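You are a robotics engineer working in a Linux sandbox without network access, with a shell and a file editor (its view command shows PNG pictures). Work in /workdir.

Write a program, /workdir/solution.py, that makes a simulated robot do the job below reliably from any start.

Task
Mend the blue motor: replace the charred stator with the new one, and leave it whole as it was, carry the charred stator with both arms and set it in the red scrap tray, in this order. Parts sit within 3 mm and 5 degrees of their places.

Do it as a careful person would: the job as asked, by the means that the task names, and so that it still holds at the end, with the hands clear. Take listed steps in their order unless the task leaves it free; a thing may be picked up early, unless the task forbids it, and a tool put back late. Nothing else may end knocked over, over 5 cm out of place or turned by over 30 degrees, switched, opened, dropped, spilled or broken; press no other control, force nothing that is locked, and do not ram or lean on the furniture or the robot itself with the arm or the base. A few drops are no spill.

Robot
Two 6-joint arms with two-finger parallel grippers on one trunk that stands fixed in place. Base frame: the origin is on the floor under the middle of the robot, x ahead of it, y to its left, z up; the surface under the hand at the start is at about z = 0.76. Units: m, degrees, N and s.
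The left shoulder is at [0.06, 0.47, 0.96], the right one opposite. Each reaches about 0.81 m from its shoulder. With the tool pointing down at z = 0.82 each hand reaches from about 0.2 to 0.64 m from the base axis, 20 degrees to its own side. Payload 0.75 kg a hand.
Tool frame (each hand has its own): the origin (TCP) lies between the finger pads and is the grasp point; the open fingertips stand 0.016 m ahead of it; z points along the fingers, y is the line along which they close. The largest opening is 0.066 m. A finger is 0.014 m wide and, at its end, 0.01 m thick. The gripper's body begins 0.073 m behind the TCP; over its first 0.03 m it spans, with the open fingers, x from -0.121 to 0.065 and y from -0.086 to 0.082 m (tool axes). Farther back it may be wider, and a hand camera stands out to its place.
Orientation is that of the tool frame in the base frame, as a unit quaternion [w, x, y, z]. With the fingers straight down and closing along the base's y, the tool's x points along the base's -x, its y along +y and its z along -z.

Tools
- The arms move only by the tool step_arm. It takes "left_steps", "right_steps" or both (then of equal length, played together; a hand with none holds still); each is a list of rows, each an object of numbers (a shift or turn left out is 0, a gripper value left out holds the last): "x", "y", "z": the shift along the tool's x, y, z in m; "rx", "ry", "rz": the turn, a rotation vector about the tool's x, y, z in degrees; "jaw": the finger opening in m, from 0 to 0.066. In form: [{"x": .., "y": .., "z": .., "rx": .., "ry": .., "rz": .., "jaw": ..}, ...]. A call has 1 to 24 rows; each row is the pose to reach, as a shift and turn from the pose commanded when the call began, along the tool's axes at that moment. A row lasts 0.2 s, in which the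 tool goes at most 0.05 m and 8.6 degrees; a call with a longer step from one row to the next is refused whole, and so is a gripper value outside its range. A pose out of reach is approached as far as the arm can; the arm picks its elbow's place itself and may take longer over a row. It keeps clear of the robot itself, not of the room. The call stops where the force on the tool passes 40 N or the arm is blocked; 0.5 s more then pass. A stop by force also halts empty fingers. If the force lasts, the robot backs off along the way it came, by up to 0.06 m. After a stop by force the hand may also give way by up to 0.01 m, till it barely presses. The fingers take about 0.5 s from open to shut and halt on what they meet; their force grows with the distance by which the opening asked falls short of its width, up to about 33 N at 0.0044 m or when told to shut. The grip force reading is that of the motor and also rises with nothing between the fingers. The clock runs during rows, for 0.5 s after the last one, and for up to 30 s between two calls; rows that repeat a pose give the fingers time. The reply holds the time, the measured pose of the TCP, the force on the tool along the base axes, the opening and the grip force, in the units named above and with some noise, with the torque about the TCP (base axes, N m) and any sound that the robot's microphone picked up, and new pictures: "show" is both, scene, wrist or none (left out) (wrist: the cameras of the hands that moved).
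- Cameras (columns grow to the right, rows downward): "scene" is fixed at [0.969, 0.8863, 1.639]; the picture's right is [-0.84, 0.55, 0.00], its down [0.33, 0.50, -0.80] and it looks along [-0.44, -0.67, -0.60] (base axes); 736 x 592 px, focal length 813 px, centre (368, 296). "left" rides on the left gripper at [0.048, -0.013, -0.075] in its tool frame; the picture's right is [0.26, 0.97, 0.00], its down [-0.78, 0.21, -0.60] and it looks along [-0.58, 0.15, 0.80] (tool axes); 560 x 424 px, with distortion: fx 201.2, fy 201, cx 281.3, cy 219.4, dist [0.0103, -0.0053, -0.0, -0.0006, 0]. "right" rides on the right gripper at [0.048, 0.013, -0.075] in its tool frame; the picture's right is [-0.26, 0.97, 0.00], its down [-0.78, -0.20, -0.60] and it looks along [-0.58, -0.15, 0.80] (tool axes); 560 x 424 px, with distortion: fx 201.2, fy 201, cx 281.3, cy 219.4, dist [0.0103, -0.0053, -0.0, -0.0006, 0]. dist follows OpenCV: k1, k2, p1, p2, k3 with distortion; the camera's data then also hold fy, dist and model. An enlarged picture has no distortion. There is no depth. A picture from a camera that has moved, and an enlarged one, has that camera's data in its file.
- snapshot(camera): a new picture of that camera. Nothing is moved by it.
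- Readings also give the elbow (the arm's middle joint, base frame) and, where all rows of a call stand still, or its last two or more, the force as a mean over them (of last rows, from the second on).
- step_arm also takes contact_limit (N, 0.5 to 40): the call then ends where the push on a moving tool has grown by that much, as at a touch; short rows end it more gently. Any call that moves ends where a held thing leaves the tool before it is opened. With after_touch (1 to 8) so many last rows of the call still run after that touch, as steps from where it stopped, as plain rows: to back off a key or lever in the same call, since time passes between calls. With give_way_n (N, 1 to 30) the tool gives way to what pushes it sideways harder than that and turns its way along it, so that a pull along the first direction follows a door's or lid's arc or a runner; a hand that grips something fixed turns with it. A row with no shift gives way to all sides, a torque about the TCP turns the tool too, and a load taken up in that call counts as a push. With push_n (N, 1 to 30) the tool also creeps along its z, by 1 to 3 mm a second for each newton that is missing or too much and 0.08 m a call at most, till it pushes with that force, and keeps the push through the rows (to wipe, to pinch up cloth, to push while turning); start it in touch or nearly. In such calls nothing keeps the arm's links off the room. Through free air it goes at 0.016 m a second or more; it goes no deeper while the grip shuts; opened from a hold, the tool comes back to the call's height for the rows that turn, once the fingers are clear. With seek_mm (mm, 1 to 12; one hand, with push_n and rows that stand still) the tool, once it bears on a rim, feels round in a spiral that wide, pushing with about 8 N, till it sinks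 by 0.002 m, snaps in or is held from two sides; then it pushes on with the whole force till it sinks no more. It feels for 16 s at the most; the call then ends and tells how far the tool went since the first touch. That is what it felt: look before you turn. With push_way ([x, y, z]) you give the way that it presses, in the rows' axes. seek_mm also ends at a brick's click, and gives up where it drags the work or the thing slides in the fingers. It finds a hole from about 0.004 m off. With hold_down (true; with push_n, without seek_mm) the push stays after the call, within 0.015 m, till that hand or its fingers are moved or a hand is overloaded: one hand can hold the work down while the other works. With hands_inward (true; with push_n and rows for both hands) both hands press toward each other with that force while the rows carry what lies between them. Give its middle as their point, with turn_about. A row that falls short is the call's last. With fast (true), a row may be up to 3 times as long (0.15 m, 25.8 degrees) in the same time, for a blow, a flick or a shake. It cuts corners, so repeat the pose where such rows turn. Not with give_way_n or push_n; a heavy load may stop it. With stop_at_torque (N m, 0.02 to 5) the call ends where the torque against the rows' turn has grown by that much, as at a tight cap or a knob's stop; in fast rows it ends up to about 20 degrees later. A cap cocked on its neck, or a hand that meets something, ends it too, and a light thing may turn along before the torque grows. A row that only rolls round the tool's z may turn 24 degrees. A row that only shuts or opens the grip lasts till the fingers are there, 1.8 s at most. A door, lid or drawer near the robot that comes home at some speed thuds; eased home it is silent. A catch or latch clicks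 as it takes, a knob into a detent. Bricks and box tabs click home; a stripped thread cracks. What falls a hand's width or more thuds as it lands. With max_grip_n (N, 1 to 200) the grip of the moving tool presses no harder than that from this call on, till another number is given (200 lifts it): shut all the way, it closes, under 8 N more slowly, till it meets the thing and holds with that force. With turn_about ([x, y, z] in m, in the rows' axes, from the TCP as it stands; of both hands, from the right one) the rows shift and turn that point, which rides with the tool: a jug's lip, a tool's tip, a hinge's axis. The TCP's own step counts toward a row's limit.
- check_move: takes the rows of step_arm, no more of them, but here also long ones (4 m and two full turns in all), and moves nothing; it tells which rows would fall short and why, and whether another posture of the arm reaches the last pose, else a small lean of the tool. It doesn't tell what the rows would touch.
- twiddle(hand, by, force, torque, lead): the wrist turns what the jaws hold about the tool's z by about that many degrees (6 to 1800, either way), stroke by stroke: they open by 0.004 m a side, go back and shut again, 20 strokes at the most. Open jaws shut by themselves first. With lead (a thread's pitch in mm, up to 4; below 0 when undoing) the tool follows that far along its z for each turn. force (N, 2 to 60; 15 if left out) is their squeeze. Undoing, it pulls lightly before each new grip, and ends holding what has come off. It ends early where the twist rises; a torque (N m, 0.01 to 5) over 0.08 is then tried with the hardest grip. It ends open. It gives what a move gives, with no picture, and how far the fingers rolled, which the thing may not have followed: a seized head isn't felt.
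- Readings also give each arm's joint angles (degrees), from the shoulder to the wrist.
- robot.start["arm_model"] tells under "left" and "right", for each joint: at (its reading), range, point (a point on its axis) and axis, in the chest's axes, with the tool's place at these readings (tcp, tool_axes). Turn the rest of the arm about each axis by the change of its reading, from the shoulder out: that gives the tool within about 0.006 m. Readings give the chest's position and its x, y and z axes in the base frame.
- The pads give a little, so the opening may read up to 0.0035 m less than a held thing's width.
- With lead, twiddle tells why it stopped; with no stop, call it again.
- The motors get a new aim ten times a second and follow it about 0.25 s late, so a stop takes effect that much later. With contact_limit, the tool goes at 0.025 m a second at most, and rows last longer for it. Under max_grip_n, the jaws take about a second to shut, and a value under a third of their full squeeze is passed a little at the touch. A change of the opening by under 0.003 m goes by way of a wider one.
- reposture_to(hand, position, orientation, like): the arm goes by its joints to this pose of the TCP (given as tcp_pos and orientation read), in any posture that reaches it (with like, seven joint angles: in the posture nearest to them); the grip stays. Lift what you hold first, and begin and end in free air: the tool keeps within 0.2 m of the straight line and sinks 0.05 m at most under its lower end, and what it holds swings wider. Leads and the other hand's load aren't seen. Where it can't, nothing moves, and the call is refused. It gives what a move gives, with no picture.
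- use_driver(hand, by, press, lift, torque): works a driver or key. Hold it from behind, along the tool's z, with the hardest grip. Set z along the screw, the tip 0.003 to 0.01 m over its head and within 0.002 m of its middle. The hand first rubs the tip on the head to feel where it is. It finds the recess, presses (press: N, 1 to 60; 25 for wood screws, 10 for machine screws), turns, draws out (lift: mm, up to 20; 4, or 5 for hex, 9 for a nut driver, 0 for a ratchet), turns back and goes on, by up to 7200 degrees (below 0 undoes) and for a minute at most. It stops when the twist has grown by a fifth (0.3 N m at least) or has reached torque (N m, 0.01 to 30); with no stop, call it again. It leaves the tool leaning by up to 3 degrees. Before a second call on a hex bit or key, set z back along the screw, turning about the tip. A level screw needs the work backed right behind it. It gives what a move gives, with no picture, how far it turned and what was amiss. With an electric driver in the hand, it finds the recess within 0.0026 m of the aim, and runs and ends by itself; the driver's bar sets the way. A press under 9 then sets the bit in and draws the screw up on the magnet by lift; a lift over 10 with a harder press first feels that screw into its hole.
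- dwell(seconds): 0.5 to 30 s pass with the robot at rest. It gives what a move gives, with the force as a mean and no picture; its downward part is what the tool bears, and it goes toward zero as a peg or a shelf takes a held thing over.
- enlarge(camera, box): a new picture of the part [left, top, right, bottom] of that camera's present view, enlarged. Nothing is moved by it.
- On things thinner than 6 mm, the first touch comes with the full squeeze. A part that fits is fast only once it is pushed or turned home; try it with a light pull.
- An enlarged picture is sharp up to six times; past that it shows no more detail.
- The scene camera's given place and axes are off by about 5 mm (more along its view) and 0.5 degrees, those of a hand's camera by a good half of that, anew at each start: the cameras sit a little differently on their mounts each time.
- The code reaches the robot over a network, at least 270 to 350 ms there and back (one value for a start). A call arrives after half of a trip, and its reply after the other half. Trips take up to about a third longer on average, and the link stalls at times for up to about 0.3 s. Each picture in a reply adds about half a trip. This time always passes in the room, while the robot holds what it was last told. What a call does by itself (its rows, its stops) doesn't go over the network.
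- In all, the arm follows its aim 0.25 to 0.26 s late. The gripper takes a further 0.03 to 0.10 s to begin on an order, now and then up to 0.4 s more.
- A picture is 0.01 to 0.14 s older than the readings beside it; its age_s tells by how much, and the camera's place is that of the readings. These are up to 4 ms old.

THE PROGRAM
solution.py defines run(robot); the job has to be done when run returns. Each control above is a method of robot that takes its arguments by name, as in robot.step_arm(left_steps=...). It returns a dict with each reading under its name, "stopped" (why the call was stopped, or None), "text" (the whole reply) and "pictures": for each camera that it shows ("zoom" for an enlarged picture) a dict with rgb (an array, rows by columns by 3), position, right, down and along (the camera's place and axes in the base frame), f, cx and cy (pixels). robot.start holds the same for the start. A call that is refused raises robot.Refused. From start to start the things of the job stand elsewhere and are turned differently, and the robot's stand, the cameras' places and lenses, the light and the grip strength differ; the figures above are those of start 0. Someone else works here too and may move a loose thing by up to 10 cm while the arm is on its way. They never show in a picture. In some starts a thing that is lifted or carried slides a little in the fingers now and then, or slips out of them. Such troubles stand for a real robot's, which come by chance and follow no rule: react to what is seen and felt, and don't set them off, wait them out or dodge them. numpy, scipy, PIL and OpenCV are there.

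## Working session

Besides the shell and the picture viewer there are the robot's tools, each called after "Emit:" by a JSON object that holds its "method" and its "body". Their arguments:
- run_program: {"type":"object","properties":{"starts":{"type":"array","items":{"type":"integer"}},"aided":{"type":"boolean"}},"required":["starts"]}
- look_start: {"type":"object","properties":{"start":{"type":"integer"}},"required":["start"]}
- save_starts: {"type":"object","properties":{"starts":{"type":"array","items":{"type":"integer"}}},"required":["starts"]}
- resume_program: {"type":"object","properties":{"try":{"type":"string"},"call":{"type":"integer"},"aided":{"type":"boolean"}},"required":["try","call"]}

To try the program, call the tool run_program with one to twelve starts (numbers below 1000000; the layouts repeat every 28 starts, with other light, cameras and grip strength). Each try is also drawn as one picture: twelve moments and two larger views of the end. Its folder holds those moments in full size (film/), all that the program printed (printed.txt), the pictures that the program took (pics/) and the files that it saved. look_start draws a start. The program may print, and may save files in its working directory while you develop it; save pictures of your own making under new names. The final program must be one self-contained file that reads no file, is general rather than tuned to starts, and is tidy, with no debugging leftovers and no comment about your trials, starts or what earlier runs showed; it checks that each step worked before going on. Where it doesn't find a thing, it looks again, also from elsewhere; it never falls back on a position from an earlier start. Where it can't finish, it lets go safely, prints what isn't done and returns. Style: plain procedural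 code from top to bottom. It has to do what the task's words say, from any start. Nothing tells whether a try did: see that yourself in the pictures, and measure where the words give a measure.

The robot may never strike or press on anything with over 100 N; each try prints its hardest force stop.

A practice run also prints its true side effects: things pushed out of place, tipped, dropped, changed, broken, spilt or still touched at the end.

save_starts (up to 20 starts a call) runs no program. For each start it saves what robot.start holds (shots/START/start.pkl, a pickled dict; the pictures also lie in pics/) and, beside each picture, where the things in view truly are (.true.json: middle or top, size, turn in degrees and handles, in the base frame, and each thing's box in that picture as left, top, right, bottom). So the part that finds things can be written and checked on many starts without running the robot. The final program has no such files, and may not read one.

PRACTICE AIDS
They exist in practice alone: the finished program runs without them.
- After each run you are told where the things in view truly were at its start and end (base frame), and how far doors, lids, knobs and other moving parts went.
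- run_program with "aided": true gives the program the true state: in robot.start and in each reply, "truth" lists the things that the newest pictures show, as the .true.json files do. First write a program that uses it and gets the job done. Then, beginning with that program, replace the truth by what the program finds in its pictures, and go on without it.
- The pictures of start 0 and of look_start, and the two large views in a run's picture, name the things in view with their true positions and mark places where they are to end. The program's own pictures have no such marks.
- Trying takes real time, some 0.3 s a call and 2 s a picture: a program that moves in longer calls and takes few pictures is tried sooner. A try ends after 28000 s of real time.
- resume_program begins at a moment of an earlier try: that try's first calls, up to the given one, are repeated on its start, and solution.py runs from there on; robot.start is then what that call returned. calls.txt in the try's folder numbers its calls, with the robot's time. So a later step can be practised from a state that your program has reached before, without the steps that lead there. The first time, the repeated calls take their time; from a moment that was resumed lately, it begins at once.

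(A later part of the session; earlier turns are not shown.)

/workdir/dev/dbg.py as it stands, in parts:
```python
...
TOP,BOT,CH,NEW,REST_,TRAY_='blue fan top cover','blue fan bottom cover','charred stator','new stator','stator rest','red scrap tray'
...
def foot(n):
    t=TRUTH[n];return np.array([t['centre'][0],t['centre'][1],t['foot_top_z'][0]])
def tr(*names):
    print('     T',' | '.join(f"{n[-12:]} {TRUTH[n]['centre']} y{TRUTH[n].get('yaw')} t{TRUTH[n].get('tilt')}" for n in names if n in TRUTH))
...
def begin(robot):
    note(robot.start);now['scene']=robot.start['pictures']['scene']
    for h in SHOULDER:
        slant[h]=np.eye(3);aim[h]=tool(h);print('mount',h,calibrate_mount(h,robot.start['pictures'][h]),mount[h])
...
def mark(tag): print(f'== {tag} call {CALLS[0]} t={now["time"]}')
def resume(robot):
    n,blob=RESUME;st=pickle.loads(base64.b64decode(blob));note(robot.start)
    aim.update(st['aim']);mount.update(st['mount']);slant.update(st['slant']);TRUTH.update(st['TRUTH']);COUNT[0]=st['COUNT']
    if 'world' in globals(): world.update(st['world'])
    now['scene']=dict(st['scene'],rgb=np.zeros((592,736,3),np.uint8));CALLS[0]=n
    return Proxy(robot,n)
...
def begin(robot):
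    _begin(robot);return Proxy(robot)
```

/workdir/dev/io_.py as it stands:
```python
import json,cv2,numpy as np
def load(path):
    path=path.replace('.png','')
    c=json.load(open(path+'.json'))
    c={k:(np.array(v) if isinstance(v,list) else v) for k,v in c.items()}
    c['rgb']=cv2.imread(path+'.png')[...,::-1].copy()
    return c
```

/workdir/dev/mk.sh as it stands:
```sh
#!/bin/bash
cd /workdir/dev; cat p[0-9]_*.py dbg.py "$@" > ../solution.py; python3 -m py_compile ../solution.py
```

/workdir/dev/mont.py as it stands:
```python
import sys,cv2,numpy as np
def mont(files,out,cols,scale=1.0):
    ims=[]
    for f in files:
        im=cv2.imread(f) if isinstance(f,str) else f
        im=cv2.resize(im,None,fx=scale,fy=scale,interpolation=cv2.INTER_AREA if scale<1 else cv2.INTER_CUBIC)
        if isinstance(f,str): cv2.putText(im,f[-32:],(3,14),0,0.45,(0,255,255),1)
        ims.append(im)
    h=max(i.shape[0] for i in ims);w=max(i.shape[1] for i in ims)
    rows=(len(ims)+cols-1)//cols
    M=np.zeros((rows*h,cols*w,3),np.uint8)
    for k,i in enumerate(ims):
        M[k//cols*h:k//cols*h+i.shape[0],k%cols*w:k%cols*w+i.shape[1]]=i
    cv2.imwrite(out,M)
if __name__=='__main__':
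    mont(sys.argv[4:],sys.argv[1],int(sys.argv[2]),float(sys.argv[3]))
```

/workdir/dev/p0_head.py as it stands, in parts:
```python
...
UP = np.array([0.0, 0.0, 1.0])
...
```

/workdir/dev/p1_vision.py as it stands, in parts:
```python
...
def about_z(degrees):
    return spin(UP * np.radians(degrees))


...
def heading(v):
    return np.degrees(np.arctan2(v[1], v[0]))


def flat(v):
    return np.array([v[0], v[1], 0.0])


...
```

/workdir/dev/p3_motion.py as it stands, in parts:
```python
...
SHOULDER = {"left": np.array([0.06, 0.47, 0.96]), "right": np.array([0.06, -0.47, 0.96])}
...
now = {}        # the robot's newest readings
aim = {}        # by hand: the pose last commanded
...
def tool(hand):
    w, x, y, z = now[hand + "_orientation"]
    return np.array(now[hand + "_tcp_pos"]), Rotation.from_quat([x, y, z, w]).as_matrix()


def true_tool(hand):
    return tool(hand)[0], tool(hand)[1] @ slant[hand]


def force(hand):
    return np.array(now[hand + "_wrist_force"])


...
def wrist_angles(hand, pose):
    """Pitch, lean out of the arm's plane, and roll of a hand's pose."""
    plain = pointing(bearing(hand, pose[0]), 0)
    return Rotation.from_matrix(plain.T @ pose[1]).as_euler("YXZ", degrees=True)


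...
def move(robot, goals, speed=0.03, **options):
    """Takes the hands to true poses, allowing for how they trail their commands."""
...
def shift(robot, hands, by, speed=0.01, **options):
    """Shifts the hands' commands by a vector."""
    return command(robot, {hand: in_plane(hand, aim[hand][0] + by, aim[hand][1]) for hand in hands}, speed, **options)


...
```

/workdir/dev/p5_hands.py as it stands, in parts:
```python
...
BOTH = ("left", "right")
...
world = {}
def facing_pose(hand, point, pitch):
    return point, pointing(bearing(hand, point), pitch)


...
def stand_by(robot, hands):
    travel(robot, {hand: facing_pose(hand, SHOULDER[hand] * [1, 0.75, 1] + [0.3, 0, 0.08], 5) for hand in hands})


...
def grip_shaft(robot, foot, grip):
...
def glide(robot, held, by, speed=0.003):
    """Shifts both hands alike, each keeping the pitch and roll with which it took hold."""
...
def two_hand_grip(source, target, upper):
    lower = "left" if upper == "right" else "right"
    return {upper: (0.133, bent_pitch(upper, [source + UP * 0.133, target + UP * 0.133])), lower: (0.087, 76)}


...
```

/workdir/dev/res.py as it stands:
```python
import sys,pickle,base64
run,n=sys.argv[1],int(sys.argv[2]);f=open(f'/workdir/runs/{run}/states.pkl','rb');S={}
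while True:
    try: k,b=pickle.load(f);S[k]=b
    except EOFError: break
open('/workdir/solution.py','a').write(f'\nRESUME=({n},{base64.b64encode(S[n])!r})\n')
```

```bash
cd /workdir; cat dev/tab.py dev/vt.py dev/edge.py; python3 dev/tab.py
```

```text
import json,pickle,numpy as np
for s in range(40):
    T={}
    for c in ('scene','left','right'):
        for t in json.load(open(f'shots/{s}/pics/000_{c}.true.json'))['things']: T[t['name']]=t
    st=pickle.load(open(f'shots/{s}/start.pkl','rb'))
    def f(n):
        t=T.get(n)
        if not t: return '-'
        return f"{t['centre']} {t['size']} y{t['yaw']}"
    print(s,'TOP',f('blue fan top cover'),'BOT',f('blue fan bottom cover'),'\n   CH',f('charred stator'),'NEW',f('new stator'),'\n   REST',f('stator rest'),'TRAY',f('red scrap tray'))
    print('   cam',st['pictures']['scene']['position'],st['pictures']['scene']['f'],st['left_tcp_pos'],st['right_tcp_pos'],[ (n,T[n].get('centre')) for n in T if n not in ('blue fan top cover','blue fan bottom cover','charred stator','new stator','stator rest','red scrap tray','scrap','grey fan stator','grey fan bottom cover')])
import sys,time;sys.path.insert(0,'/workdir/dev')
from io_ import *
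from mont import mont
import glob
for f in sorted(glob.glob('/workdir/dev/p[0-9]_*.py')): exec(compile(open(f).read(),f,'exec'))
np.set_printoptions(precision=4,suppress=True,linewidth=200)
def draw(view,items,scale=1.5,crop=None):
    im=cv2.resize(view['rgb'][...,::-1],None,fx=scale,fy=scale,interpolation=cv2.INTER_CUBIC)
    if 'clear' in view: 
        m=cv2.resize(view['clear'],(im.shape[1],im.shape[0]))<0.5;im[m]=(im[m]*0.6+np.array([40,0,40])).astype('uint8')
    for k,(shape,pose) in enumerate(items):
        pts=outline(view,shape,pose,[i for i in items if i[1] is not pose])[0]
        for u in (project(view,placed(pose,pts))+0.5)*scale-0.5: cv2.circle(im,tuple(int(round(x*8)) for x in u),9,[(0,255,0),(0,255,255),(255,0,255),(255,255,0)][k%4],-1,cv2.LINE_AA,3)
    return im
MA={'right':(np.array([0.0481,0.0128,-0.0747]),np.array([[-0.2563,0.9666,0],[-0.7758,-0.2054,-0.5965],[-0.5766,-0.1532,0.8026]])),
'left':(np.array([0.0484,-0.0128,-0.0746]),np.array([[0.2564,0.9666,0],[-0.7759,0.2057,-0.5963],[-0.5764,0.1529,0.8028]]))}
def tool_of(c,h):
    P,A=MA[h];R=np.array([c['right'],c['down'],c['along']]).T@A
    u,_,v=np.linalg.svd(R);R=u@v
    return c['position']-R@P,R
import pickle,numpy as np,cv2,sys
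def top(cam,z,x0=0.3,x1=0.9,y0=-0.9,y1=0.6,res=0.002):
    xs=np.arange(x1,x0,-res);ys=np.arange(y1,y0,-res)
    X,Y=np.meshgrid(xs,ys,indexing='ij');d=np.stack([X,Y,np.full_like(X,z)],-1)-cam['position']
    w=d@cam['along'];u=cam['cx']+cam['f']*(d@cam['right'])/w;v=cam['cy']+cam['f']*(d@cam['down'])/w
    im=cv2.remap(cam['rgb'][...,::-1].copy(),u.astype('f'),v.astype('f'),cv2.INTER_LINEAR)
    for x in np.arange(0.4,0.9,0.1): cv2.line(im,(0,int(round((x1-x)/res))),(2000,int(round((x1-x)/res))),(0,255,0),1)
    for y in np.arange(-0.8,0.6,0.2): cv2.line(im,(int(round((y1-y)/res)),0),(int(round((y1-y)/res)),2000),(0,255,0),1)
    for sy in(0.47,-0.47): cv2.circle(im,(int((y1-sy)/res),int((x1-0.06)/res)),int(0.76/res),(255,0,255),1)
    return im
if __name__=='__main__':
    from mont import mont
    ims=[]
    for s in sys.argv[1:]:
        im=top(pickle.load(open(f'shots/{s}/start.pkl','rb'))['pictures']['scene'],0.76);cv2.putText(im,s,(5,20),0,0.7,(0,255,255),2);ims.append(im)
    mont(ims,'dev/m1.png',3,0.85)
0 TOP [0.511, -0.281, 0.818] [0.196, 0.196, 0.044] y-90.0 BOT [0.511, -0.281, 0.778] [0.196, 0.196, 0.036] y-90.0 
   CH [0.511, -0.281, 0.837] [0.135, 0.135, 0.145] y-90.0 NEW [0.509, 0.032, 0.853] [0.135, 0.135, 0.145] y-55.0 
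   REST [0.509, 0.032, 0.775] [0.1, 0.1, 0.03] y-55.0 TRAY [0.544, 0.28, 0.777] [0.2, 0.19, 0.035] y-85.0
   cam [0.969  0.8863 1.639 ] 813.3 [0.3505, 0.031, 1.0131] [0.385, -0.3295, 1.0338] [('grey fan top cover', [0.758, -0.378, 0.833]), ('wire brush', [0.685, 0.17, 0.78]), ('tare key', [0.704, -0.142, 0.781])]
1 TOP [0.521, -0.183, 0.818] [0.196, 0.196, 0.044] y-88.0 BOT [0.521, -0.183, 0.778] [0.196, 0.196, 0.036] y-88.0 
   CH [0.521, -0.183, 0.837] [0.135, 0.135, 0.145] y-88.0 NEW [0.529, 0.028, 0.853] [0.135, 0.135, 0.145] y-81.0 
   REST [0.529, 0.028, 0.775] [0.1, 0.1, 0.03] y-81.0 TRAY [0.508, 0.23, 0.777] [0.2, 0.19, 0.035] y-91.0
   cam [1.2564 0.5608 1.6094] 813.3 [0.3444, 0.0739, 0.9814] [0.3551, -0.2868, 1.0247] [('wire brush', [0.685, 0.17, 0.78]), ('tare key', [0.704, -0.142, 0.781])]
2 TOP [0.478, -0.226, 0.818] [0.196, 0.196, 0.044] y-97.0 BOT [0.478, -0.226, 0.778] [0.196, 0.196, 0.036] y-97.0 
   CH [0.478, -0.226, 0.837] [0.135, 0.135, 0.145] y-97.0 NEW [0.502, 0.013, 0.853] [0.135, 0.135, 0.145] y-82.0 
   REST [0.502, 0.013, 0.775] [0.1, 0.1, 0.03] y-82.0 TRAY [0.528, 0.29, 0.777] [0.2, 0.19, 0.035] y-88.0
   cam [0.803  0.3624 1.6508] 693.7 [0.3439, 0.0776, 1.0338] [0.4255, -0.3, 1.0053] [('grey fan top cover', [0.758, -0.378, 0.833]), ('tare key', [0.704, -0.142, 0.781]), ('notebook', [0.79, -0.341, 0.768]), ('wire brush', [0.685, 0.17, 0.78])]
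3 TOP [0.486, -0.246, 0.818] [0.196, 0.196, 0.044] y-73.0 BOT [0.486, -0.246, 0.778] [0.196, 0.196, 0.036] y-73.0 
   CH [0.486, -0.246, 0.837] [0.135, 0.135, 0.145] y-73.0 NEW [0.515, -0.018, 0.853] [0.135, 0.135, 0.145] y-97.0 
   REST [0.515, -0.018, 0.775] [0.1, 0.1, 0.03] y-97.0 TRAY -
   cam [0.8557 0.5456 1.5358] 714.8 [0.2852, 0.0408, 1.0613] [0.3601, -0.3145, 1.0604] []
4 TOP [0.502, -0.203, 0.818] [0.196, 0.196, 0.044] y-94.0 BOT [0.502, -0.203, 0.778] [0.196, 0.196, 0.036] y-94.0 
   CH [0.502, -0.203, 0.837] [0.135, 0.135, 0.145] y-94.0 NEW [0.524, 0.006, 0.853] [0.135, 0.135, 0.145] y-78.0 
   REST [0.524, 0.006, 0.775] [0.1, 0.1, 0.03] y-78.0 TRAY [0.528, 0.239, 0.777] [0.2, 0.19, 0.035] y-78.0
   cam [0.919  0.4375 1.5082] 722.9 [0.3475, 0.0565, 1.0333] [0.2981, -0.1899, 1.1095] [('wire brush', [0.685, 0.17, 0.78])]
5 TOP [0.517, -0.2, 0.818] [0.196, 0.196, 0.044] y-95.0 BOT [0.517, -0.2, 0.778] [0.196, 0.196, 0.036] y-95.0 
   CH [0.517, -0.2, 0.837] [0.135, 0.135, 0.145] y-95.0 NEW [0.549, 0.01, 0.853] [0.135, 0.135, 0.145] y-93.0 
   REST [0.549, 0.01, 0.775] [0.1, 0.1, 0.03] y-93.0 TRAY [0.58, 0.22, 0.777] [0.2, 0.19, 0.035] y-95.0
   cam [ 1.24   -0.6366  1.5274] 555.6 [0.3444, 0.0736, 1.0142] [0.2705, -0.7665, 1.0686] [('black cone', [0.51, -0.88, 0.778]), ('cone holder', [0.54, -0.88, 0.768]), ('sample former set', [0.59, -0.785, 0.823]), ('brass thumb nut', [0.57, -0.88, 0.783])]
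6 TOP [0.508, -0.211, 0.818] [0.196, 0.196, 0.044] y-95.0 BOT [0.508, -0.211, 0.778] [0.196, 0.196, 0.036] y-95.0 
   CH [0.508, -0.211, 0.837] [0.135, 0.135, 0.145] y-95.0 NEW [0.51, 0.016, 0.853] [0.135, 0.135, 0.145] y-128.0 
   REST [0.51, 0.016, 0.775] [0.1, 0.1, 0.03] y-128.0 TRAY [0.547, 0.282, 0.777] [0.2, 0.19, 0.035] y-91.0
   cam [ 0.7682 -0.6203  1.4078] 612.4 [0.3456, 0.0663, 0.9815] [0.4125, -0.2552, 1.0147] [('tare key', [0.704, -0.142, 0.781]), ('grey fan top cover', [0.758, -0.378, 0.833]), ('wire brush', [0.685, 0.17, 0.78])]
7 TOP [0.49, -0.181, 0.818] [0.196, 0.196, 0.044] y-71.0 BOT [0.49, -0.181, 0.778] [0.196, 0.196, 0.036] y-71.0 
   CH [0.49, -0.181, 0.837] [0.135, 0.135, 0.145] y-71.0 NEW [0.526, 0.032, 0.853] [0.135, 0.135, 0.145] y-88.0 
   REST [0.526, 0.032, 0.775] [0.1, 0.1, 0.03] y-88.0 TRAY [0.52, 0.256, 0.777] [0.2, 0.19, 0.035] y-95.0
   cam [0.964  0.4966 1.4242] 751.1 [0.3381, 0.1009, 1.0087] [0.3132, -0.1634, 1.0723] [('wire brush', [0.685, 0.17, 0.78])]
8 TOP [0.558, -0.193, 0.818] [0.196, 0.196, 0.044] y-92.0 BOT [0.558, -0.193, 0.778] [0.196, 0.196, 0.036] y-92.0 
   CH [0.558, -0.193, 0.837] [0.135, 0.135, 0.145] y-92.0 NEW [0.571, -0.003, 0.853] [0.135, 0.135, 0.145] y-91.0 
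   REST [0.571, -0.003, 0.775] [0.1, 0.1, 0.03] y-91.0 TRAY [0.581, 0.195, 0.777] [0.2, 0.19, 0.035] y-82.0
   cam [0.9852 0.4716 1.4084] 792.5 [0.3366, 0.1036, 1.0165] [0.362, -0.2078, 1.0403] []
9 TOP [0.534, -0.256, 0.818] [0.196, 0.196, 0.044] y-98.0 BOT [0.534, -0.256, 0.778] [0.196, 0.196, 0.036] y-98.0 
   CH [0.534, -0.256, 0.837] [0.135, 0.135, 0.145] y-98.0 NEW [0.578, -0.057, 0.853] [0.135, 0.135, 0.145] y-91.0 
   REST [0.578, -0.057, 0.775] [0.1, 0.1, 0.03] y-91.0 TRAY [0.589, 0.173, 0.777] [0.2, 0.19, 0.035] y-92.0
   cam [ 1.2085 -0.0776  1.3642] 777.1 [0.3446, 0.0724, 0.981] [0.3376, -0.2468, 1.1086] [('wire brush', [0.735, 0.07, 0.78])]
10 TOP [0.551, -0.234, 0.818] [0.196, 0.196, 0.044] y-95.0 BOT [0.551, -0.234, 0.778] [0.196, 0.196, 0.036] y-95.0 
   CH [0.551, -0.234, 0.837] [0.135, 0.135, 0.145] y-95.0 NEW [0.53, 0.024, 0.853] [0.135, 0.135, 0.145] y-94.0 
   REST [0.53, 0.024, 0.775] [0.1, 0.1, 0.03] y-94.0 TRAY [0.592, 0.274, 0.777] [0.2, 0.19, 0.035] y-88.0
   cam [1.1848 0.2759 1.3878] 696.2 [0.3424, 0.0856, 1.042] [0.38, -0.3151, 1.045] []
11 TOP [0.509, -0.346, 0.818] [0.196, 0.196, 0.044] y-91.0 BOT [0.509, -0.346, 0.778] [0.196, 0.196, 0.036] y-91.0 
   CH [0.509, -0.346, 0.837] [0.135, 0.135, 0.145] y-91.0 NEW [0.524, -0.048, 0.853] [0.135, 0.135, 0.145] y-117.0 
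   REST [0.524, -0.048, 0.775] [0.1, 0.1, 0.03] y-117.0 TRAY [0.51, 0.207, 0.777] [0.2, 0.19, 0.035] y-87.0
   cam [0.8792 0.42   1.5412] 668.3 [0.3514, 0.018, 1.0086] [0.335, -0.3664, 1.0359] [('wire brush', [0.685, 0.12, 0.78])]
12 TOP [0.497, -0.227, 0.818] [0.196, 0.196, 0.044] y-87.0 BOT [0.497, -0.227, 0.778] [0.196, 0.196, 0.036] y-87.0 
   CH [0.497, -0.227, 0.837] [0.135, 0.135, 0.145] y-87.0 NEW [0.506, 0.002, 0.853] [0.135, 0.135, 0.145] y-98.0 
   REST [0.506, 0.002, 0.775] [0.1, 0.1, 0.03] y-98.0 TRAY [0.515, 0.277, 0.777] [0.2, 0.19, 0.035] y-82.0
   cam [1.1326 0.2576 1.4093] 703.8 [0.3469, 0.0624, 1.0262] [0.4057, -0.2551, 1.0054] [('tare key', [0.704, -0.142, 0.781]), ('grey fan top cover', [0.758, -0.378, 0.833]), ('wire brush', [0.685, 0.17, 0.78])]
13 TOP [0.502, -0.195, 0.818] [0.196, 0.196, 0.044] y-98.0 BOT [0.502, -0.195, 0.778] [0.196, 0.196, 0.036] y-98.0 
   CH [0.502, -0.195, 0.837] [0.135, 0.135, 0.145] y-98.0 NEW [0.548, 0.026, 0.853] [0.135, 0.135, 0.145] y-96.0 
   REST [0.548, 0.026, 0.775] [0.1, 0.1, 0.03] y-96.0 TRAY [0.548, 0.297, 0.777] [0.2, 0.19, 0.035] y-90.0
   cam [1.0731 0.4049 1.4162] 716.1 [0.3371, 0.1028, 1.0314] [0.3529, -0.2228, 1.0563] [('wire brush', [0.685, 0.17, 0.78])]
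14 TOP [0.566, -0.216, 0.818] [0.196, 0.196, 0.044] y-90.0 BOT [0.566, -0.216, 0.778] [0.196, 0.196, 0.036] y-90.0 
   CH [0.566, -0.216, 0.837] [0.135, 0.135, 0.145] y-90.0 NEW [0.536, 0.012, 0.853] [0.135, 0.135, 0.145] y-92.0 
   REST [0.536, 0.012, 0.775] [0.1, 0.1, 0.03] y-92.0 TRAY [0.564, 0.222, 0.777] [0.2, 0.19, 0.035] y-90.0
   cam [1.0636 0.3459 1.4478] 731.2 [0.347, 0.0592, 0.9807] [0.3494, -0.2286, 1.0738] [('wire brush', [0.735, 0.12, 0.78])]
15 TOP [0.549, -0.24, 0.818] [0.196, 0.196, 0.044] y-98.0 BOT [0.549, -0.24, 0.778] [0.196, 0.196, 0.036] y-98.0 
   CH [0.549, -0.24, 0.837] [0.135, 0.135, 0.145] y-98.0 NEW [0.568, -0.021, 0.853] [0.135, 0.135, 0.145] y-106.0 
   REST [0.568, -0.021, 0.775] [0.1, 0.1, 0.03] y-106.0 TRAY [0.59, 0.228, 0.777] [0.2, 0.19, 0.035] y-95.0
   cam [ 1.1369 -0.2066  1.4717] 787.1 [0.284, 0.0503, 1.0431] [0.3869, -0.3166, 1.0119] []
16 TOP [0.585, -0.268, 0.818] [0.196, 0.196, 0.044] y-109.0 BOT [0.585, -0.268, 0.778] [0.196, 0.196, 0.036] y-109.0 
   CH [0.585, -0.268, 0.837] [0.135, 0.135, 0.145] y-109.0 NEW [0.571, -0.017, 0.853] [0.135, 0.135, 0.145] y-76.0 
   REST [0.571, -0.017, 0.775] [0.1, 0.1, 0.03] y-76.0 TRAY [0.616, 0.275, 0.777] [0.2, 0.19, 0.035] y-92.0
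   cam [0.9768 0.6    1.4266] 716.7 [0.3509, 0.0269, 0.98] [0.4197, -0.3177, 1.0524] []
17 TOP [0.56, -0.219, 0.818] [0.196, 0.196, 0.044] y-89.0 BOT [0.56, -0.219, 0.778] [0.196, 0.196, 0.036] y-89.0 
   CH [0.559, -0.219, 0.837] [0.135, 0.135, 0.145] y-89.0 NEW [0.558, -0.013, 0.853] [0.135, 0.135, 0.145] y-81.0 
   REST [0.558, -0.013, 0.775] [0.1, 0.1, 0.03] y-81.0 TRAY -
   cam [0.9558 0.3371 1.5738] 694.3 [0.2866, 0.0302, 1.0425] [0.2946, -0.1956, 1.1074] []
18 TOP [0.472, -0.22, 0.818] [0.196, 0.196, 0.044] y-77.0 BOT [0.472, -0.22, 0.778] [0.196, 0.196, 0.036] y-77.0 
   CH [0.472, -0.22, 0.837] [0.135, 0.135, 0.145] y-77.0 NEW [0.557, -0.005, 0.853] [0.135, 0.135, 0.145] y-78.0 
   REST [0.557, -0.005, 0.775] [0.1, 0.1, 0.03] y-78.0 TRAY [0.527, 0.293, 0.777] [0.2, 0.19, 0.035] y-105.0
   cam [1.017  0.3277 1.5288] 694.4 [0.3402, 0.0913, 1.0306] [0.4439, -0.3763, 1.0082] [('grey fan top cover', [0.758, -0.378, 0.833]), ('tare key', [0.704, -0.142, 0.781]), ('notebook', [0.79, -0.341, 0.768]), ('sample former set', [0.54, -0.735, 0.823]), ('wire brush', [0.685, 0.17, 0.78])]
19 TOP [0.56, -0.246, 0.818] [0.196, 0.196, 0.044] y-93.0 BOT [0.56, -0.246, 0.778] [0.196, 0.196, 0.036] y-93.0 
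   CH [0.56, -0.246, 0.837] [0.135, 0.135, 0.145] y-93.0 NEW [0.521, -0.017, 0.853] [0.135, 0.135, 0.145] y-75.0 
   REST [0.521, -0.017, 0.775] [0.1, 0.1, 0.03] y-75.0 TRAY [0.575, 0.21, 0.777] [0.2, 0.19, 0.035] y-99.0
   cam [1.013  0.2723 1.5521] 700.7 [0.3456, 0.0674, 1.0181] [0.3273, -0.2602, 1.1121] []
20 TOP [0.562, -0.218, 0.818] [0.196, 0.196, 0.044] y-88.0 BOT [0.562, -0.218, 0.778] [0.196, 0.196, 0.036] y-88.0 
   CH [0.562, -0.218, 0.837] [0.135, 0.135, 0.145] y-88.0 NEW [0.531, -0.028, 0.853] [0.135, 0.135, 0.145] y-84.0 
   REST [0.532, -0.028, 0.775] [0.1, 0.1, 0.03] y-84.0 TRAY [0.57, 0.224, 0.777] [0.2, 0.19, 0.035] y-91.0
   cam [ 0.9814 -0.3417  1.5335] 640.7 [0.2805, 0.0666, 1.0652] [0.3356, -0.2485, 1.0469] []
21 TOP [0.561, -0.223, 0.818] [0.196, 0.196, 0.044] y-89.0 BOT [0.561, -0.223, 0.778] [0.196, 0.196, 0.036] y-89.0 
   CH [0.561, -0.223, 0.837] [0.135, 0.135, 0.145] y-89.0 NEW [0.557, -0.002, 0.853] [0.135, 0.135, 0.145] y-98.0 
   REST [0.557, -0.002, 0.775] [0.1, 0.1, 0.03] y-98.0 TRAY -
   cam [0.9418 0.4555 1.5058] 743.7 [0.2821, 0.0621, 1.0541] [0.3531, -0.2679, 1.0449] []
22 TOP [0.511, -0.199, 0.818] [0.196, 0.196, 0.044] y-94.0 BOT [0.511, -0.199, 0.778] [0.196, 0.196, 0.036] y-94.0 
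   CH [0.511, -0.199, 0.837] [0.135, 0.135, 0.145] y-94.0 NEW [0.508, 0.046, 0.853] [0.135, 0.135, 0.145] y-112.0 
   REST [0.508, 0.046, 0.775] [0.1, 0.1, 0.03] y-112.0 TRAY -
   cam [ 0.9526 -1.1851  1.8087] 813.3 [0.2808, 0.0683, 1.067] [0.277, -0.7614, 1.0608] [('black cone', [0.46, -0.83, 0.778]), ('cone holder', [0.49, -0.83, 0.768]), ('brass thumb nut', [0.52, -0.83, 0.783]), ('sample former set', [0.54, -0.735, 0.823])]
23 TOP [0.537, -0.216, 0.818] [0.196, 0.196, 0.044] y-91.0 BOT [0.537, -0.216, 0.778] [0.196, 0.196, 0.036] y-91.0 
   CH [0.537, -0.216, 0.837] [0.135, 0.135, 0.145] y-91.0 NEW [0.585, 0.0, 0.853] [0.135, 0.135, 0.145] y-89.0 
   REST [0.585, 0.0, 0.775] [0.1, 0.1, 0.03] y-89.0 TRAY [0.552, 0.241, 0.777] [0.2, 0.19, 0.035] y-91.0
   cam [1.0201 0.0143 1.5864] 787.2 [0.3401, 0.0905, 0.9811] [0.3809, -0.2623, 1.0729] [('wire brush', [0.735, 0.12, 0.78])]
24 TOP [0.503, -0.196, 0.818] [0.196, 0.196, 0.044] y-97.0 BOT [0.503, -0.196, 0.778] [0.196, 0.196, 0.036] y-97.0 
   CH [0.503, -0.196, 0.837] [0.135, 0.135, 0.145] y-97.0 NEW [0.511, 0.019, 0.853] [0.135, 0.135, 0.145] y-111.0 
   REST [0.511, 0.019, 0.775] [0.1, 0.1, 0.03] y-111.0 TRAY [0.51, 0.254, 0.777] [0.2, 0.19, 0.035] y-94.0
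   cam [1.0595 0.7134 1.7083] 813.3 [0.3416, 0.0855, 0.9816] [0.3656, -0.2012, 1.0124] [('wire brush', [0.685, 0.17, 0.78]), ('tare key', [0.704, -0.142, 0.781])]
25 TOP [0.501, -0.182, 0.818] [0.196, 0.196, 0.044] y-81.0 BOT [0.501, -0.182, 0.778] [0.196, 0.196, 0.036] y-81.0 
   CH [0.501, -0.182, 0.837] [0.135, 0.135, 0.145] y-81.0 NEW [0.529, 0.039, 0.853] [0.135, 0.135, 0.145] y-78.0 
   REST [0.529, 0.039, 0.775] [0.1, 0.1, 0.03] y-78.0 TRAY [0.54, 0.283, 0.777] [0.2, 0.19, 0.035] y-98.0
   cam [ 1.0954 -0.0646  1.4955] 775.2 [0.3438, 0.0782, 1.0235] [0.3108, -0.167, 1.0874] [('wire brush', [0.685, 0.17, 0.78])]
26 TOP [0.509, -0.202, 0.818] [0.196, 0.196, 0.044] y-95.0 BOT [0.509, -0.202, 0.778] [0.196, 0.196, 0.036] y-95.0 
   CH [0.509, -0.202, 0.837] [0.135, 0.135, 0.145] y-95.0 NEW [0.528, 0.018, 0.853] [0.135, 0.135, 0.145] y-56.0 
   REST [0.528, 0.018, 0.775] [0.1, 0.1, 0.03] y-56.0 TRAY [0.538, 0.263, 0.777] [0.2, 0.19, 0.035] y-85.0
   cam [ 1.0367 -0.426   1.3641] 709.9 [0.2815, 0.0615, 1.0415] [0.3804, -0.3007, 1.0747] []
27 TOP [0.497, -0.254, 0.818] [0.196, 0.196, 0.044] y-94.0 BOT [0.497, -0.254, 0.778] [0.196, 0.196, 0.036] y-94.0 
   CH [0.497, -0.254, 0.837] [0.135, 0.135, 0.145] y-94.0 NEW [0.463, -0.056, 0.853] [0.135, 0.135, 0.145] y-88.0 
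   REST [0.463, -0.056, 0.775] [0.1, 0.1, 0.03] y-88.0 TRAY [0.53, 0.188, 0.777] [0.2, 0.19, 0.035] y-102.0
   cam [1.0571 0.2463 1.4483] 716.4 [0.2869, 0.0227, 1.0633] [0.4244, -0.3577, 1.0696] [('tare key', [0.704, -0.242, 0.781]), ('grey fan top cover', [0.758, -0.478, 0.833])]
28 TOP [0.511, -0.281, 0.818] [0.196, 0.196, 0.044] y-90.0 BOT [0.511, -0.281, 0.778] [0.196, 0.196, 0.036] y-90.0 
   CH [0.511, -0.281, 0.837] [0.135, 0.135, 0.145] y-90.0 NEW [0.509, 0.032, 0.853] [0.135, 0.135, 0.145] y-55.0 
   REST [0.509, 0.032, 0.775] [0.1, 0.1, 0.03] y-55.0 TRAY -
   cam [0.8751 0.4899 1.554 ] 712.5 [0.2849, 0.0443, 1.0693] [0.399, -0.3736, 1.0528] [('grey fan top cover', [0.758, -0.378, 0.833])]
29 TOP [0.521, -0.183, 0.818] [0.196, 0.196, 0.044] y-88.0 BOT [0.521, -0.183, 0.778] [0.196, 0.196, 0.036] y-88.0 
   CH [0.521, -0.183, 0.837] [0.135, 0.135, 0.145] y-88.0 NEW [0.529, 0.028, 0.853] [0.135, 0.135, 0.145] y-81.0 
   REST [0.529, 0.028, 0.775] [0.1, 0.1, 0.03] y-81.0 TRAY [0.508, 0.23, 0.777] [0.2, 0.19, 0.035] y-91.0
   cam [0.9382 0.2716 1.5665] 754.1 [0.2845, 0.0486, 1.0528] [0.3601, -0.2805, 1.0116] [('tare key', [0.704, -0.142, 0.781]), ('grey fan top cover', [0.758, -0.378, 0.833])]
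30 TOP [0.478, -0.226, 0.818] [0.196, 0.196, 0.044] y-97.0 BOT [0.478, -0.226, 0.778] [0.196, 0.196, 0.036] y-97.0 
   CH [0.478, -0.226, 0.837] [0.135, 0.135, 0.145] y-97.0 NEW [0.502, 0.013, 0.853] [0.135, 0.135, 0.145] y-82.0 
   REST [0.502, 0.013, 0.775] [0.1, 0.1, 0.03] y-82.0 TRAY [0.528, 0.29, 0.777] [0.2, 0.19, 0.035] y-88.0
   cam [0.7946 0.3674 1.6584] 692.8 [0.3508, 0.0241, 0.9802] [0.3458, -0.2343, 1.0558] [('wire brush', [0.685, 0.17, 0.78]), ('tare key', [0.704, -0.142, 0.781])]
31 TOP [0.486, -0.246, 0.818] [0.196, 0.196, 0.044] y-73.0 BOT [0.486, -0.246, 0.778] [0.196, 0.196, 0.036] y-73.0 
   CH [0.486, -0.246, 0.837] [0.135, 0.135, 0.145] y-73.0 NEW [0.515, -0.017, 0.853] [0.135, 0.135, 0.145] y-97.0 
   REST [0.515, -0.017, 0.775] [0.1, 0.1, 0.03] y-97.0 TRAY [0.519, 0.297, 0.777] [0.2, 0.19, 0.035] y-97.0
   cam [1.3113 0.5697 1.6386] 813.3 [0.3449, 0.071, 1.0274] [0.3368, -0.2474, 1.1028] [('wire brush', [0.685, 0.17, 0.78])]
32 TOP [0.502, -0.203, 0.818] [0.196, 0.196, 0.044] y-94.0 BOT [0.502, -0.203, 0.778] [0.196, 0.196, 0.036] y-94.0 
   CH [0.502, -0.203, 0.837] [0.135, 0.135, 0.145] y-94.0 NEW [0.524, 0.006, 0.853] [0.135, 0.135, 0.145] y-78.0 
   REST [0.524, 0.006, 0.775] [0.1, 0.1, 0.03] y-78.0 TRAY [0.528, 0.239, 0.777] [0.2, 0.19, 0.035] y-78.0
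   cam [0.7537 0.5587 1.5197] 696.6 [0.3395, 0.0938, 0.9815] [0.3612, -0.209, 1.037] [('wire brush', [0.685, 0.17, 0.78]), ('tare key', [0.704, -0.142, 0.781])]
33 TOP [0.517, -0.2, 0.818] [0.196, 0.196, 0.044] y-95.0 BOT [0.517, -0.2, 0.778] [0.196, 0.196, 0.036] y-95.0 
   CH [0.517, -0.2, 0.837] [0.135, 0.135, 0.145] y-95.0 NEW [0.549, 0.011, 0.853] [0.135, 0.135, 0.145] y-93.0 
   REST [0.549, 0.011, 0.775] [0.1, 0.1, 0.03] y-93.0 TRAY [0.58, 0.221, 0.777] [0.2, 0.19, 0.035] y-95.0
   cam [0.9377 0.863  1.6102] 813.3 [0.2763, 0.0831, 1.0628] [0.3462, -0.2333, 1.09] []
34 TOP [0.508, -0.211, 0.818] [0.196, 0.196, 0.044] y-95.0 BOT [0.508, -0.211, 0.778] [0.196, 0.196, 0.036] y-95.0 
   CH [0.508, -0.211, 0.837] [0.135, 0.135, 0.145] y-95.0 NEW [0.51, 0.016, 0.853] [0.135, 0.135, 0.145] y-128.0 
   REST [0.51, 0.016, 0.775] [0.1, 0.1, 0.03] y-128.0 TRAY [0.547, 0.282, 0.777] [0.2, 0.19, 0.035] y-91.0
   cam [0.8438 0.5986 1.4591] 685.1 [0.2789, 0.0735, 1.0527] [0.302, -0.1827, 1.0954] []
35 TOP [0.49, -0.181, 0.818] [0.196, 0.196, 0.044] y-71.0 BOT [0.49, -0.181, 0.778] [0.196, 0.196, 0.036] y-71.0 
   CH [0.49, -0.181, 0.837] [0.135, 0.135, 0.145] y-71.0 NEW [0.526, 0.032, 0.853] [0.135, 0.135, 0.145] y-88.0 
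   REST [0.526, 0.032, 0.775] [0.1, 0.1, 0.03] y-88.0 TRAY [0.52, 0.256, 0.777] [0.2, 0.19, 0.035] y-95.0
   cam [0.8448 0.6065 1.4215] 731.2 [0.3406, 0.0921, 0.9815] [0.3621, -0.2077, 1.0276] [('wire brush', [0.685, 0.17, 0.78]), ('tare key', [0.704, -0.142, 0.781])]
36 TOP [0.558, -0.193, 0.818] [0.196, 0.196, 0.044] y-92.0 BOT [0.558, -0.193, 0.778] [0.196, 0.196, 0.036] y-92.0 
   CH [0.558, -0.193, 0.837] [0.135, 0.135, 0.145] y-92.0 NEW [0.571, -0.003, 0.853] [0.135, 0.135, 0.145] y-91.0 
   REST [0.571, -0.003, 0.775] [0.1, 0.1, 0.03] y-91.0 TRAY [0.581, 0.195, 0.777] [0.2, 0.19, 0.035] y-82.0
   cam [0.8586 0.3122 1.6124] 750.5 [0.3492, 0.0423, 0.9807] [0.3498, -0.2283, 1.0468] [('wire brush', [0.735, 0.12, 0.78])]
37 TOP [0.534, -0.257, 0.818] [0.196, 0.196, 0.044] y-98.0 BOT [0.534, -0.257, 0.778] [0.196, 0.196, 0.036] y-98.0 
   CH [0.534, -0.257, 0.837] [0.135, 0.135, 0.145] y-98.0 NEW [0.577, -0.058, 0.853] [0.135, 0.135, 0.145] y-91.0 
   REST [0.578, -0.058, 0.775] [0.1, 0.1, 0.03] y-91.0 TRAY [0.589, 0.173, 0.777] [0.2, 0.19, 0.035] y-92.0
   cam [ 1.1708 -0.0894  1.4222] 783.5 [0.3519, 0.009, 0.9802] [0.3384, -0.3061, 1.0386] [('wire brush', [0.735, 0.07, 0.78])]
38 TOP [0.551, -0.234, 0.818] [0.196, 0.196, 0.044] y-95.0 BOT [0.551, -0.234, 0.778] [0.196, 0.196, 0.036] y-95.0 
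   CH [0.551, -0.234, 0.837] [0.135, 0.135, 0.145] y-95.0 NEW [0.53, 0.024, 0.853] [0.135, 0.135, 0.145] y-94.0 
   REST [0.53, 0.024, 0.775] [0.1, 0.1, 0.03] y-94.0 TRAY [0.592, 0.274, 0.777] [0.2, 0.19, 0.035] y-88.0
   cam [1.1592 0.0434 1.4971] 720.9 [0.349, 0.0479, 0.9809] [0.3438, -0.2364, 1.0076] []
39 TOP [0.509, -0.346, 0.818] [0.196, 0.196, 0.044] y-91.0 BOT [0.509, -0.346, 0.778] [0.196, 0.196, 0.036] y-91.0 
   CH [0.509, -0.346, 0.837] [0.135, 0.135, 0.145] y-91.0 NEW [0.524, -0.048, 0.853] [0.135, 0.135, 0.145] y-117.0 
   REST [0.524, -0.048, 0.775] [0.1, 0.1, 0.03] y-117.0 TRAY [0.51, 0.207, 0.777] [0.2, 0.19, 0.035] y-87.0
   cam [0.9804 0.3128 1.5376] 641.2 [0.2871, -0.0088, 0.9803] [0.4294, -0.3764, 1.0118] [('grey fan top cover', [0.758, -0.428, 0.833]), ('tare key', [0.704, -0.192, 0.781]), ('notebook', [0.79, -0.391, 0.768])]
```

```bash
cd /workdir; cat >> dev/dbg.py <<'E'
def jrep(h,tag=''):
    q=now[h+'_joint angles'];p,R=aim[h];w=p-0.2*R[:,2]-SHOULDER[h];r=np.hypot(*w[:2]);span=np.linalg.norm(w)
    el=np.degrees(np.arctan2(w[2],r));a=np.degrees(np.arccos(np.clip((0.3058**2+span**2-0.09)/(2*0.3058*span),-1,1)));b=np.degrees(np.arccos(np.clip((0.09+span**2-0.3058**2)/(0.6*span),-1,1)))
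    t1=90-el-a;t2=90-el+b;t3=np.degrees(np.arccos(R[2,2]));qc=np.array([heading(w),t1-11.2,t2-t1+11.2,t3-t2])
    qm=np.array([q[0],q[1],q[3],q[5]]);u=about_z(q[0])[:,0];v=about_z(q[0])[:,1]
    S=SHOULDER[h];E=np.array(now[h+'_elbow']);P=tool(h)[0];W=P-0.2*tool(h)[1][:,2];F=force(h);T=np.array(now[h+'_wrist_torque'])
    tau=[(np.cross(P-S,F)+T)[2]]+[(np.cross(P-X,F)+T)@v for X in (S,E,W)]
    print(f"{tag} {h[0]} r={np.hypot(*(P-S)[:2]):.3f} z={P[2]:.4f} q={qm.round(1)} qlag={(qm-qc).round(1)} tau={np.round(tau,1)} F={F} |F|={np.linalg.norm(F):.0f} lag={((p-P)*1000).round().astype(int)}")
E
cat > dev/e8.py <<'E'
def run(robot):
    robot=begin(robot);stand_by(robot,BOTH);f=foot(NEW);world['held']=NEW
    # free air: up and down at several extensions
    for x in (0.44,0.56,0.62):
        g={'right':facing_pose('right',np.array([x,-0.02,0.97]),76)}
        move(robot,g,0.03)
        for d in (0.03,0.02,-0.03,-0.02):
            shift(robot,['right'],UP*d,0.004);jrep('right',f'free {d}')
    stand_by(robot,['right'])
    grip=two_hand_grip(f,np.array([0.49,0,0.781]),'left');print(grip)
    grip_shaft(robot,f,grip);mark('gripped')
    held={hand: wrist_angles(hand,true_tool(hand)) for hand in BOTH}
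    for k in range(3):
        glide(robot,held,np.array([0.49,0.0,0])-flat(foot(NEW)),0.003);tr(REST_,TRAY_,BOT)
    mark('near')
    for k in range(10):
        shift(robot,BOTH,UP*0.01,0.004)
        for h in BOTH: jrep(h,'up')
        tr(NEW,REST_)
        if foot(NEW)[2]>0.815: break
    mark('up');robot.dwell(seconds=0.5)
E
dev/mk.sh e8.py
```

```text
(no output)
```

Emit:
{"method": "run_program", "body": {"starts": [8], "aided": true}}

```text
start 8: the program ran to its end; ended at 81 s after 40 calls; force stops 0; side effects: mf new is still touched; picture: runs/021_start8/film.png
truly, at the start (base frame, m): blue fan bottom cover middle [0.558, -0.193, 0.778], turned -92.0 degrees; new stator middle [0.571, -0.003, 0.853], turned -91.0 degrees; blue fan top cover middle [0.558, -0.193, 0.818], turned -92.0 degrees; charred stator middle [0.558, -0.193, 0.837], turned -92.0 degrees; scrap top [0.581, 0.195, 0.764], turned -82.0 degrees; stator rest middle [0.571, -0.003, 0.775], turned -91.0 degrees; red scrap tray middle [0.581, 0.195, 0.777], turned -82.0 degrees
truly, at the end (base frame, m): blue fan bottom cover middle [0.558, -0.193, 0.778], turned -92.0 degrees; new stator middle [0.473, 0.004, 0.893], turned -92.0 degrees; blue fan top cover middle [0.558, -0.193, 0.818], turned -92.0 degrees; charred stator middle [0.558, -0.193, 0.837], turned -92.0 degrees; scrap top [0.581, 0.195, 0.764], turned -82.0 degrees; stator rest middle [0.471, 0.004, 0.775], turned -94.0 degrees; red scrap tray middle [0.581, 0.195, 0.777], turned -82.0 degrees; wire brush middle [0.735, 0.12, 0.78], turned 87.0 degrees; paint brush middle [0.8, 0.08, 0.768], turned 98.0 degrees; tare key middle [0.754, -0.192, 0.781], slid to -0.0 (shut 0.0, open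 0.002); fan canopy middle [0.885, -0.117, 0.785], turned 90.0 degrees
truly, parts that move: tare key slides from 0 (shut) to 2 (open) mm: -0 at the start, -0 to -0 on the way, -0 at the end; turn counter turns from 0 (shut) to 360 (open) degrees: 0 at the start, 0 to 0 on the way, 0 at the end
0.5  99.  -36.1] qlag=[-0.7  1.2 -0.4  0.2] tau=[-1.1  1.3 -1.5  0. ] F=[ 7.9  6.1 -3.8] |F|=11 lag=[-7  5 11]
     T new stator [0.483, 0.001, 0.853] y-92.0 t1 | stator rest [0.484, 0.0, 0.775] y-94.0 t0
up l r=0.631 z=0.9192 q=[49.7 31.9 85.3 12.1] qlag=[99.4  1.6  0.1  0.1] tau=[ 0.1 -0.7 -0.2 -0. ] F=[ 5.7 -6.5 -7.2] |F|=11 lag=[ 1 -1 19]
up r r=0.628 z=0.8753 q=[ 50.2  39.8  99.3 -34.6] qlag=[-0.3  1.9 -0.3  0.5] tau=[-0.1  3.6  0.4  0.7] F=[ 5.   5.9 -7.1] |F|=10 lag=[-2  4 21]
     T new stator [0.478, 0.003, 0.853] y-92.0 t1 | stator rest [0.478, 0.002, 0.775] y-94.0 t0
up l r=0.628 z=0.9195 q=[49.8 31.7 85.  13.9] qlag=[99.5  2.2  0.5  0.4] tau=[-0.  -0.9 -0.5 -0.1] F=[ 1.5 -1.8 -9.3] |F|=10 lag=[ 4 -2 29]
up r r=0.626 z=0.8762 q=[ 50.5  39.   99.7 -33. ] qlag=[0.  2.5 0.  0.8] tau=[0.4 7.1 1.9 1.7] F=[  6.5   8.6 -13.3] |F|=17 lag=[ 2  3 30]
     T new stator [0.473, 0.004, 0.854] y-92.0 t2 | stator rest [0.472, 0.004, 0.775] y-94.0 t0
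up l r=0.627 z=0.9276 q=[49.8 30.9 84.5 15.4] qlag=[99.5  2.2  0.7  0.4] tau=[ 0.1 -0.9 -0.5 -0.1] F=[  2.2  -2.3 -10.2] |F|=11 lag=[ 4 -3 31]
up r r=0.626 z=0.8841 q=[ 50.5  37.8  99.7 -31.6] qlag=[ 0.   2.6 -0.   0.9] tau=[0.3 7.7 3.  1.9] F=[  4.5   6.  -13.7] |F|=16 lag=[ 3  2 32]
     T new stator [0.473, 0.004, 0.862] y-92.0 t2 | stator rest [0.471, 0.004, 0.775] y-94.0 t0
up l r=0.628 z=0.9378 q=[49.8 30.2 83.6 17. ] qlag=[99.5  2.2  0.6  0.4] tau=[-0.2 -0.9 -0.3  0. ] F=[ 2.3 -3.  -9.9] |F|=11 lag=[ 3 -3 30]
up r r=0.626 z=0.8941 q=[ 50.5  36.5  99.7 -30.1] qlag=[ 0.   2.6 -0.   1.1] tau=[-0.4  8.6  3.9  2.2] F=[  4.8   4.5 -14.9] |F|=16 lag=[ 2  3 32]
     T new stator [0.473, 0.004, 0.872] y-92.0 t2 | stator rest [0.471, 0.004, 0.775] y-94.0 t0
up l r=0.628 z=0.9476 q=[49.8 29.5 82.8 18.7] qlag=[99.5  2.2  0.7  0.6] tau=[ 0.2 -1.  -0.6 -0.2] F=[ 2.  -2.1 -9.5] |F|=10 lag=[ 3 -3 31]
up r r=0.626 z=0.9039 q=[ 50.5  35.2  99.7 -28.9] qlag=[0.  2.6 0.1 0.9] tau=[0.  7.9 3.2 2. ] F=[  5.    6.5 -13.6] |F|=16 lag=[ 2  3 32]
     T new stator [0.473, 0.004, 0.882] y-92.0 t2 | stator rest [0.471, 0.004, 0.775] y-94.0 t0
up l r=0.628 z=0.9581 q=[49.7 28.7 82.  20.2] qlag=[99.4  2.   0.9  0.5] tau=[-0.1 -0.8 -0.4 -0. ] F=[ 2.4 -2.8 -9.5] |F|=10 lag=[ 3 -3 30]
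up r r=0.626 z=0.9148 q=[ 50.5  33.8  99.8 -27.5] qlag=[0.  2.4 0.3 0.9] tau=[-0.1  7.8  3.   1.8] F=[  5.7   6.5 -13.6] |F|=16 lag=[ 2  3 31]
     T new stator [0.473, 0.004, 0.892] y-92.0 t2 | stator rest [0.471, 0.004, 0.775] y-94.0 t0
== up call 39 t=79.5
```

```bash
cd /workdir; head -32 runs/021_start8/printed.txt | cut -c1-220
sed -i 's/qm=np.array(\[q\[0\],q\[1\],q\[3\],q\[5\]\]);u=about_z(q\[0\])\[:,0\];v=about_z(q\[0\])\[:,1\]/q0=q[0]*(1 if h=="right" else -1);qm=np.array([q0,q[1],q[3],q[5]]);v=about_z(q0)[:,1]/' dev/dbg.py
cat > dev/e9.py <<'E'
def run(robot):
    robot=resume(robot)
    for k in range(6):
        for d in (np.array([0.024,0,0]),-UP*0.03,UP*0.02,UP*0.01):
            s=shift(robot,BOTH,d,0.003)
            for h in BOTH: jrep(h,str(d))
            tr(NEW)
            if s: break
        if s: break
    mark('out')
    for k in range(6):
        shift(robot,BOTH,np.array([-0.02,0,0]),0.003)
        for h in BOTH: jrep(h,'in')
        tr(NEW)
E
dev/mk.sh e9.py; python3 dev/res.py 021_start8 39
```

```text
mount left 0.9172001833978453 [ 0.0009  0.0002 -0.0004]
mount right 1.0 [ 0.0025 -0.003  -0.0014]
free 0.03 r r=0.587 z=0.9855 q=[ 49.9  19.7 108.1 -22.4] qlag=[0.  1.2 0.5 0.1] tau=[-0.   2.6  1.9  0.7] F=[-0.1 -0.3 -4.8] |F|=5 lag=[ 1  1 16]
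free 0.02 r r=0.588 z=1.0049 q=[ 49.9  17.7 106.7 -19. ] qlag=[0.  1.3 0.3 0.1] tau=[0.5 3.  2.1 0.8] F=[-0.5  0.7 -5.4] |F|=5 lag=[ 0  0 16]
free -0.03 r r=0.590 z=0.9963 q=[ 49.8  19.5 107.4 -23.5] qlag=[-0.1 -0.2 -0.8  0.6] tau=[-0.1 -1.6 -1.5 -0.5] F=[1.1 1.1 3.1] |F|=3 lag=[-2 -2 -5]
free -0.02 r r=0.590 z=0.9768 q=[ 49.8  21.7 108.5 -26.7] qlag=[-0.1 -0.4 -0.5  0.7] tau=[-0.3 -1.2 -1.  -0.3] F=[0.9 0.1 2.4] |F|=3 lag=[-1 -1 -6]
free 0.03 r r=0.670 z=0.9735 q=[ 41.7  33.9  85.3 -12.9] qlag=[-0.3  1.5  0.3  0.1] tau=[1.  3.7 1.9 0.8] F=[ 0.9  2.9 -5.8] |F|=7 lag=[-1  3 21]
free 0.02 r r=0.671 z=0.9926 q=[41.8 32.2 84.1 -9.8] qlag=[-0.2  1.5  0.4  0.3] tau=[0.6 3.7 2.2 0.8] F=[ 0.4  1.6 -5.8] |F|=6 lag=[-1  2 22]
free -0.03 r r=0.672 z=0.9902 q=[ 41.9  33.   84.9 -13.6] qlag=[-0.1 -0.3 -0.6  0.8] tau=[ 0.3 -1.5 -1.2 -0.4] F=[0.6 1.2 2.5] |F|=3 lag=[-2  0 -6]
free -0.02 r r=0.673 z=0.9703 q=[ 41.9  34.9  85.6 -16.3] qlag=[-0.1 -0.3 -0.7  0.9] tau=[-0.3 -1.1 -0.9 -0.2] F=[1.2 0.4 1.9] |F|=2 lag=[-2  0 -6]
free 0.03 r r=0.717 z=0.9694 q=[38.8 42.8 69.5 -6. ] qlag=[-0.1  1.8  0.1  0.3] tau=[0.3 3.4 2.1 0.8] F=[ 0.1  0.7 -5. ] |F|=5 lag=[-1  1 25]
free 0.02 r r=0.717 z=0.9902 q=[38.7 41.2 68.4 -3.2] qlag=[-0.2  1.7  0.3  0.2] tau=[0.3 3.3 1.9 0.7] F=[ 0.7  1.2 -4.8] |F|=5 lag=[-1  2 24]
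free -0.03 r r=0.718 z=0.9882 q=[38.8 41.7 69.4 -7. ] qlag=[-0.1 -0.1 -0.6  0.6] tau=[ 0.  -1.  -0.4 -0.1] F=[-0.6 -0.5  1.6] |F|=2 lag=[-1  0 -4]
free -0.02 r r=0.719 z=0.9694 q=[38.8 43.5 70.  -9.5] qlag=[-0.1  0.  -0.9  0.7] tau=[ 0.1 -2.3 -1.7 -0.6] F=[1.1 1.1 3.5] |F|=4 lag=[-2 -1 -5]
{'left': (0.133, 52), 'right': (0.087, 76)}
   V 1 t=48.8 left 0.71 0.95 [ 0.5741 -0.0104  0.7839] lean [-5.1 -3.5]
   V 2 t=48.8 right 0.78 0.70 [0.5592 0.0075 0.7895] lean [-2.7 -0.3]
   V 3 t=52.2 left 0.74 0.80 [ 0.5576 -0.0162  0.7833] lean [ 0.4 -0.3]
   V 4 t=52.2 right 0.66 0.67 [0.5553 0.0068 0.7882] lean [-0.1  0.1]
at shaft l t=56.6 p=[ 0.5604 -0.0176  0.919 ] a=[-52.    3.4   2.9] F=[-8.2, 8.6, 0.3] o=0.0399 g=0 lag=[ 2  0 -1] w=[-0.1, 19.0, -7.5]
[ 0.5595 -0.0178  0.9181]
at shaft r t=56.6 p=[0.5549 0.0079 0.8768] a=[-76.1  -0.2  -0.4] F=[-6.3, -5.9, 2.7] o=0.04 g=0 lag=[-1  2 -1] w=[0.6, -29.1, -2.6]
[0.5554 0.0073 0.8771]
== gripped call 28 t=57.9
  glide l t=65.5 p=[ 0.488  -0.0141  0.9198] a=[-52.6   3.6   4.4] F=[9.9, -8.2, 0.8] o=0.0146 g=33 lag=[-6  1 -2] w=[0.7, 9.1, -9.8]
  glide r t=65.5 p=[0.4862 0.0087 0.8759] a=[-76.5  -0.4  -2.4] F=[9.0, 7.6, 0.2] o=0.0145 g=33 lag=[-13   6   0] w=[0.0, -37.4, -4.1]
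     T new stator [0.503, -0.001, 0.854] y-93.0 t3
     T stator rest [0.508, -0.002, 0.775] y-93.0 t0 | d scrap tray [0.581, 0.195, 0.777] y-82.0 t0 | bottom cover [0.558, -0.193, 0.778] y-92.0 t0
  glide l t=67.4 p=[ 0.4756 -0.0132  0.9196] a=[-51.9   3.6   3.4] F=[9.5, -8.5, 1.5] o=0.0146 g=33 lag=[-7  1 -1] w=[0.4, 9.1, -8.5]
  glide r t=67.4 p=[0.4728 0.0091 0.8757] a=[-75.9  -0.2  -1.4] F=[9.5, 6.8, 0.1] o=0.0145 g=33 lag=[-12   6   1] w=[0.5, -37.7, -3.5]
     T new stator [0.49, 0.0, 0.854] y-92.0 t2
     T stator rest [0.493, -0.001, 0.775] y-93.0 t0 | d scrap tray [0.581, 0.195, 0.777] y-82.0 t0 | bottom cover [0.558, -0.193, 0.778] y-92.0 t0
```

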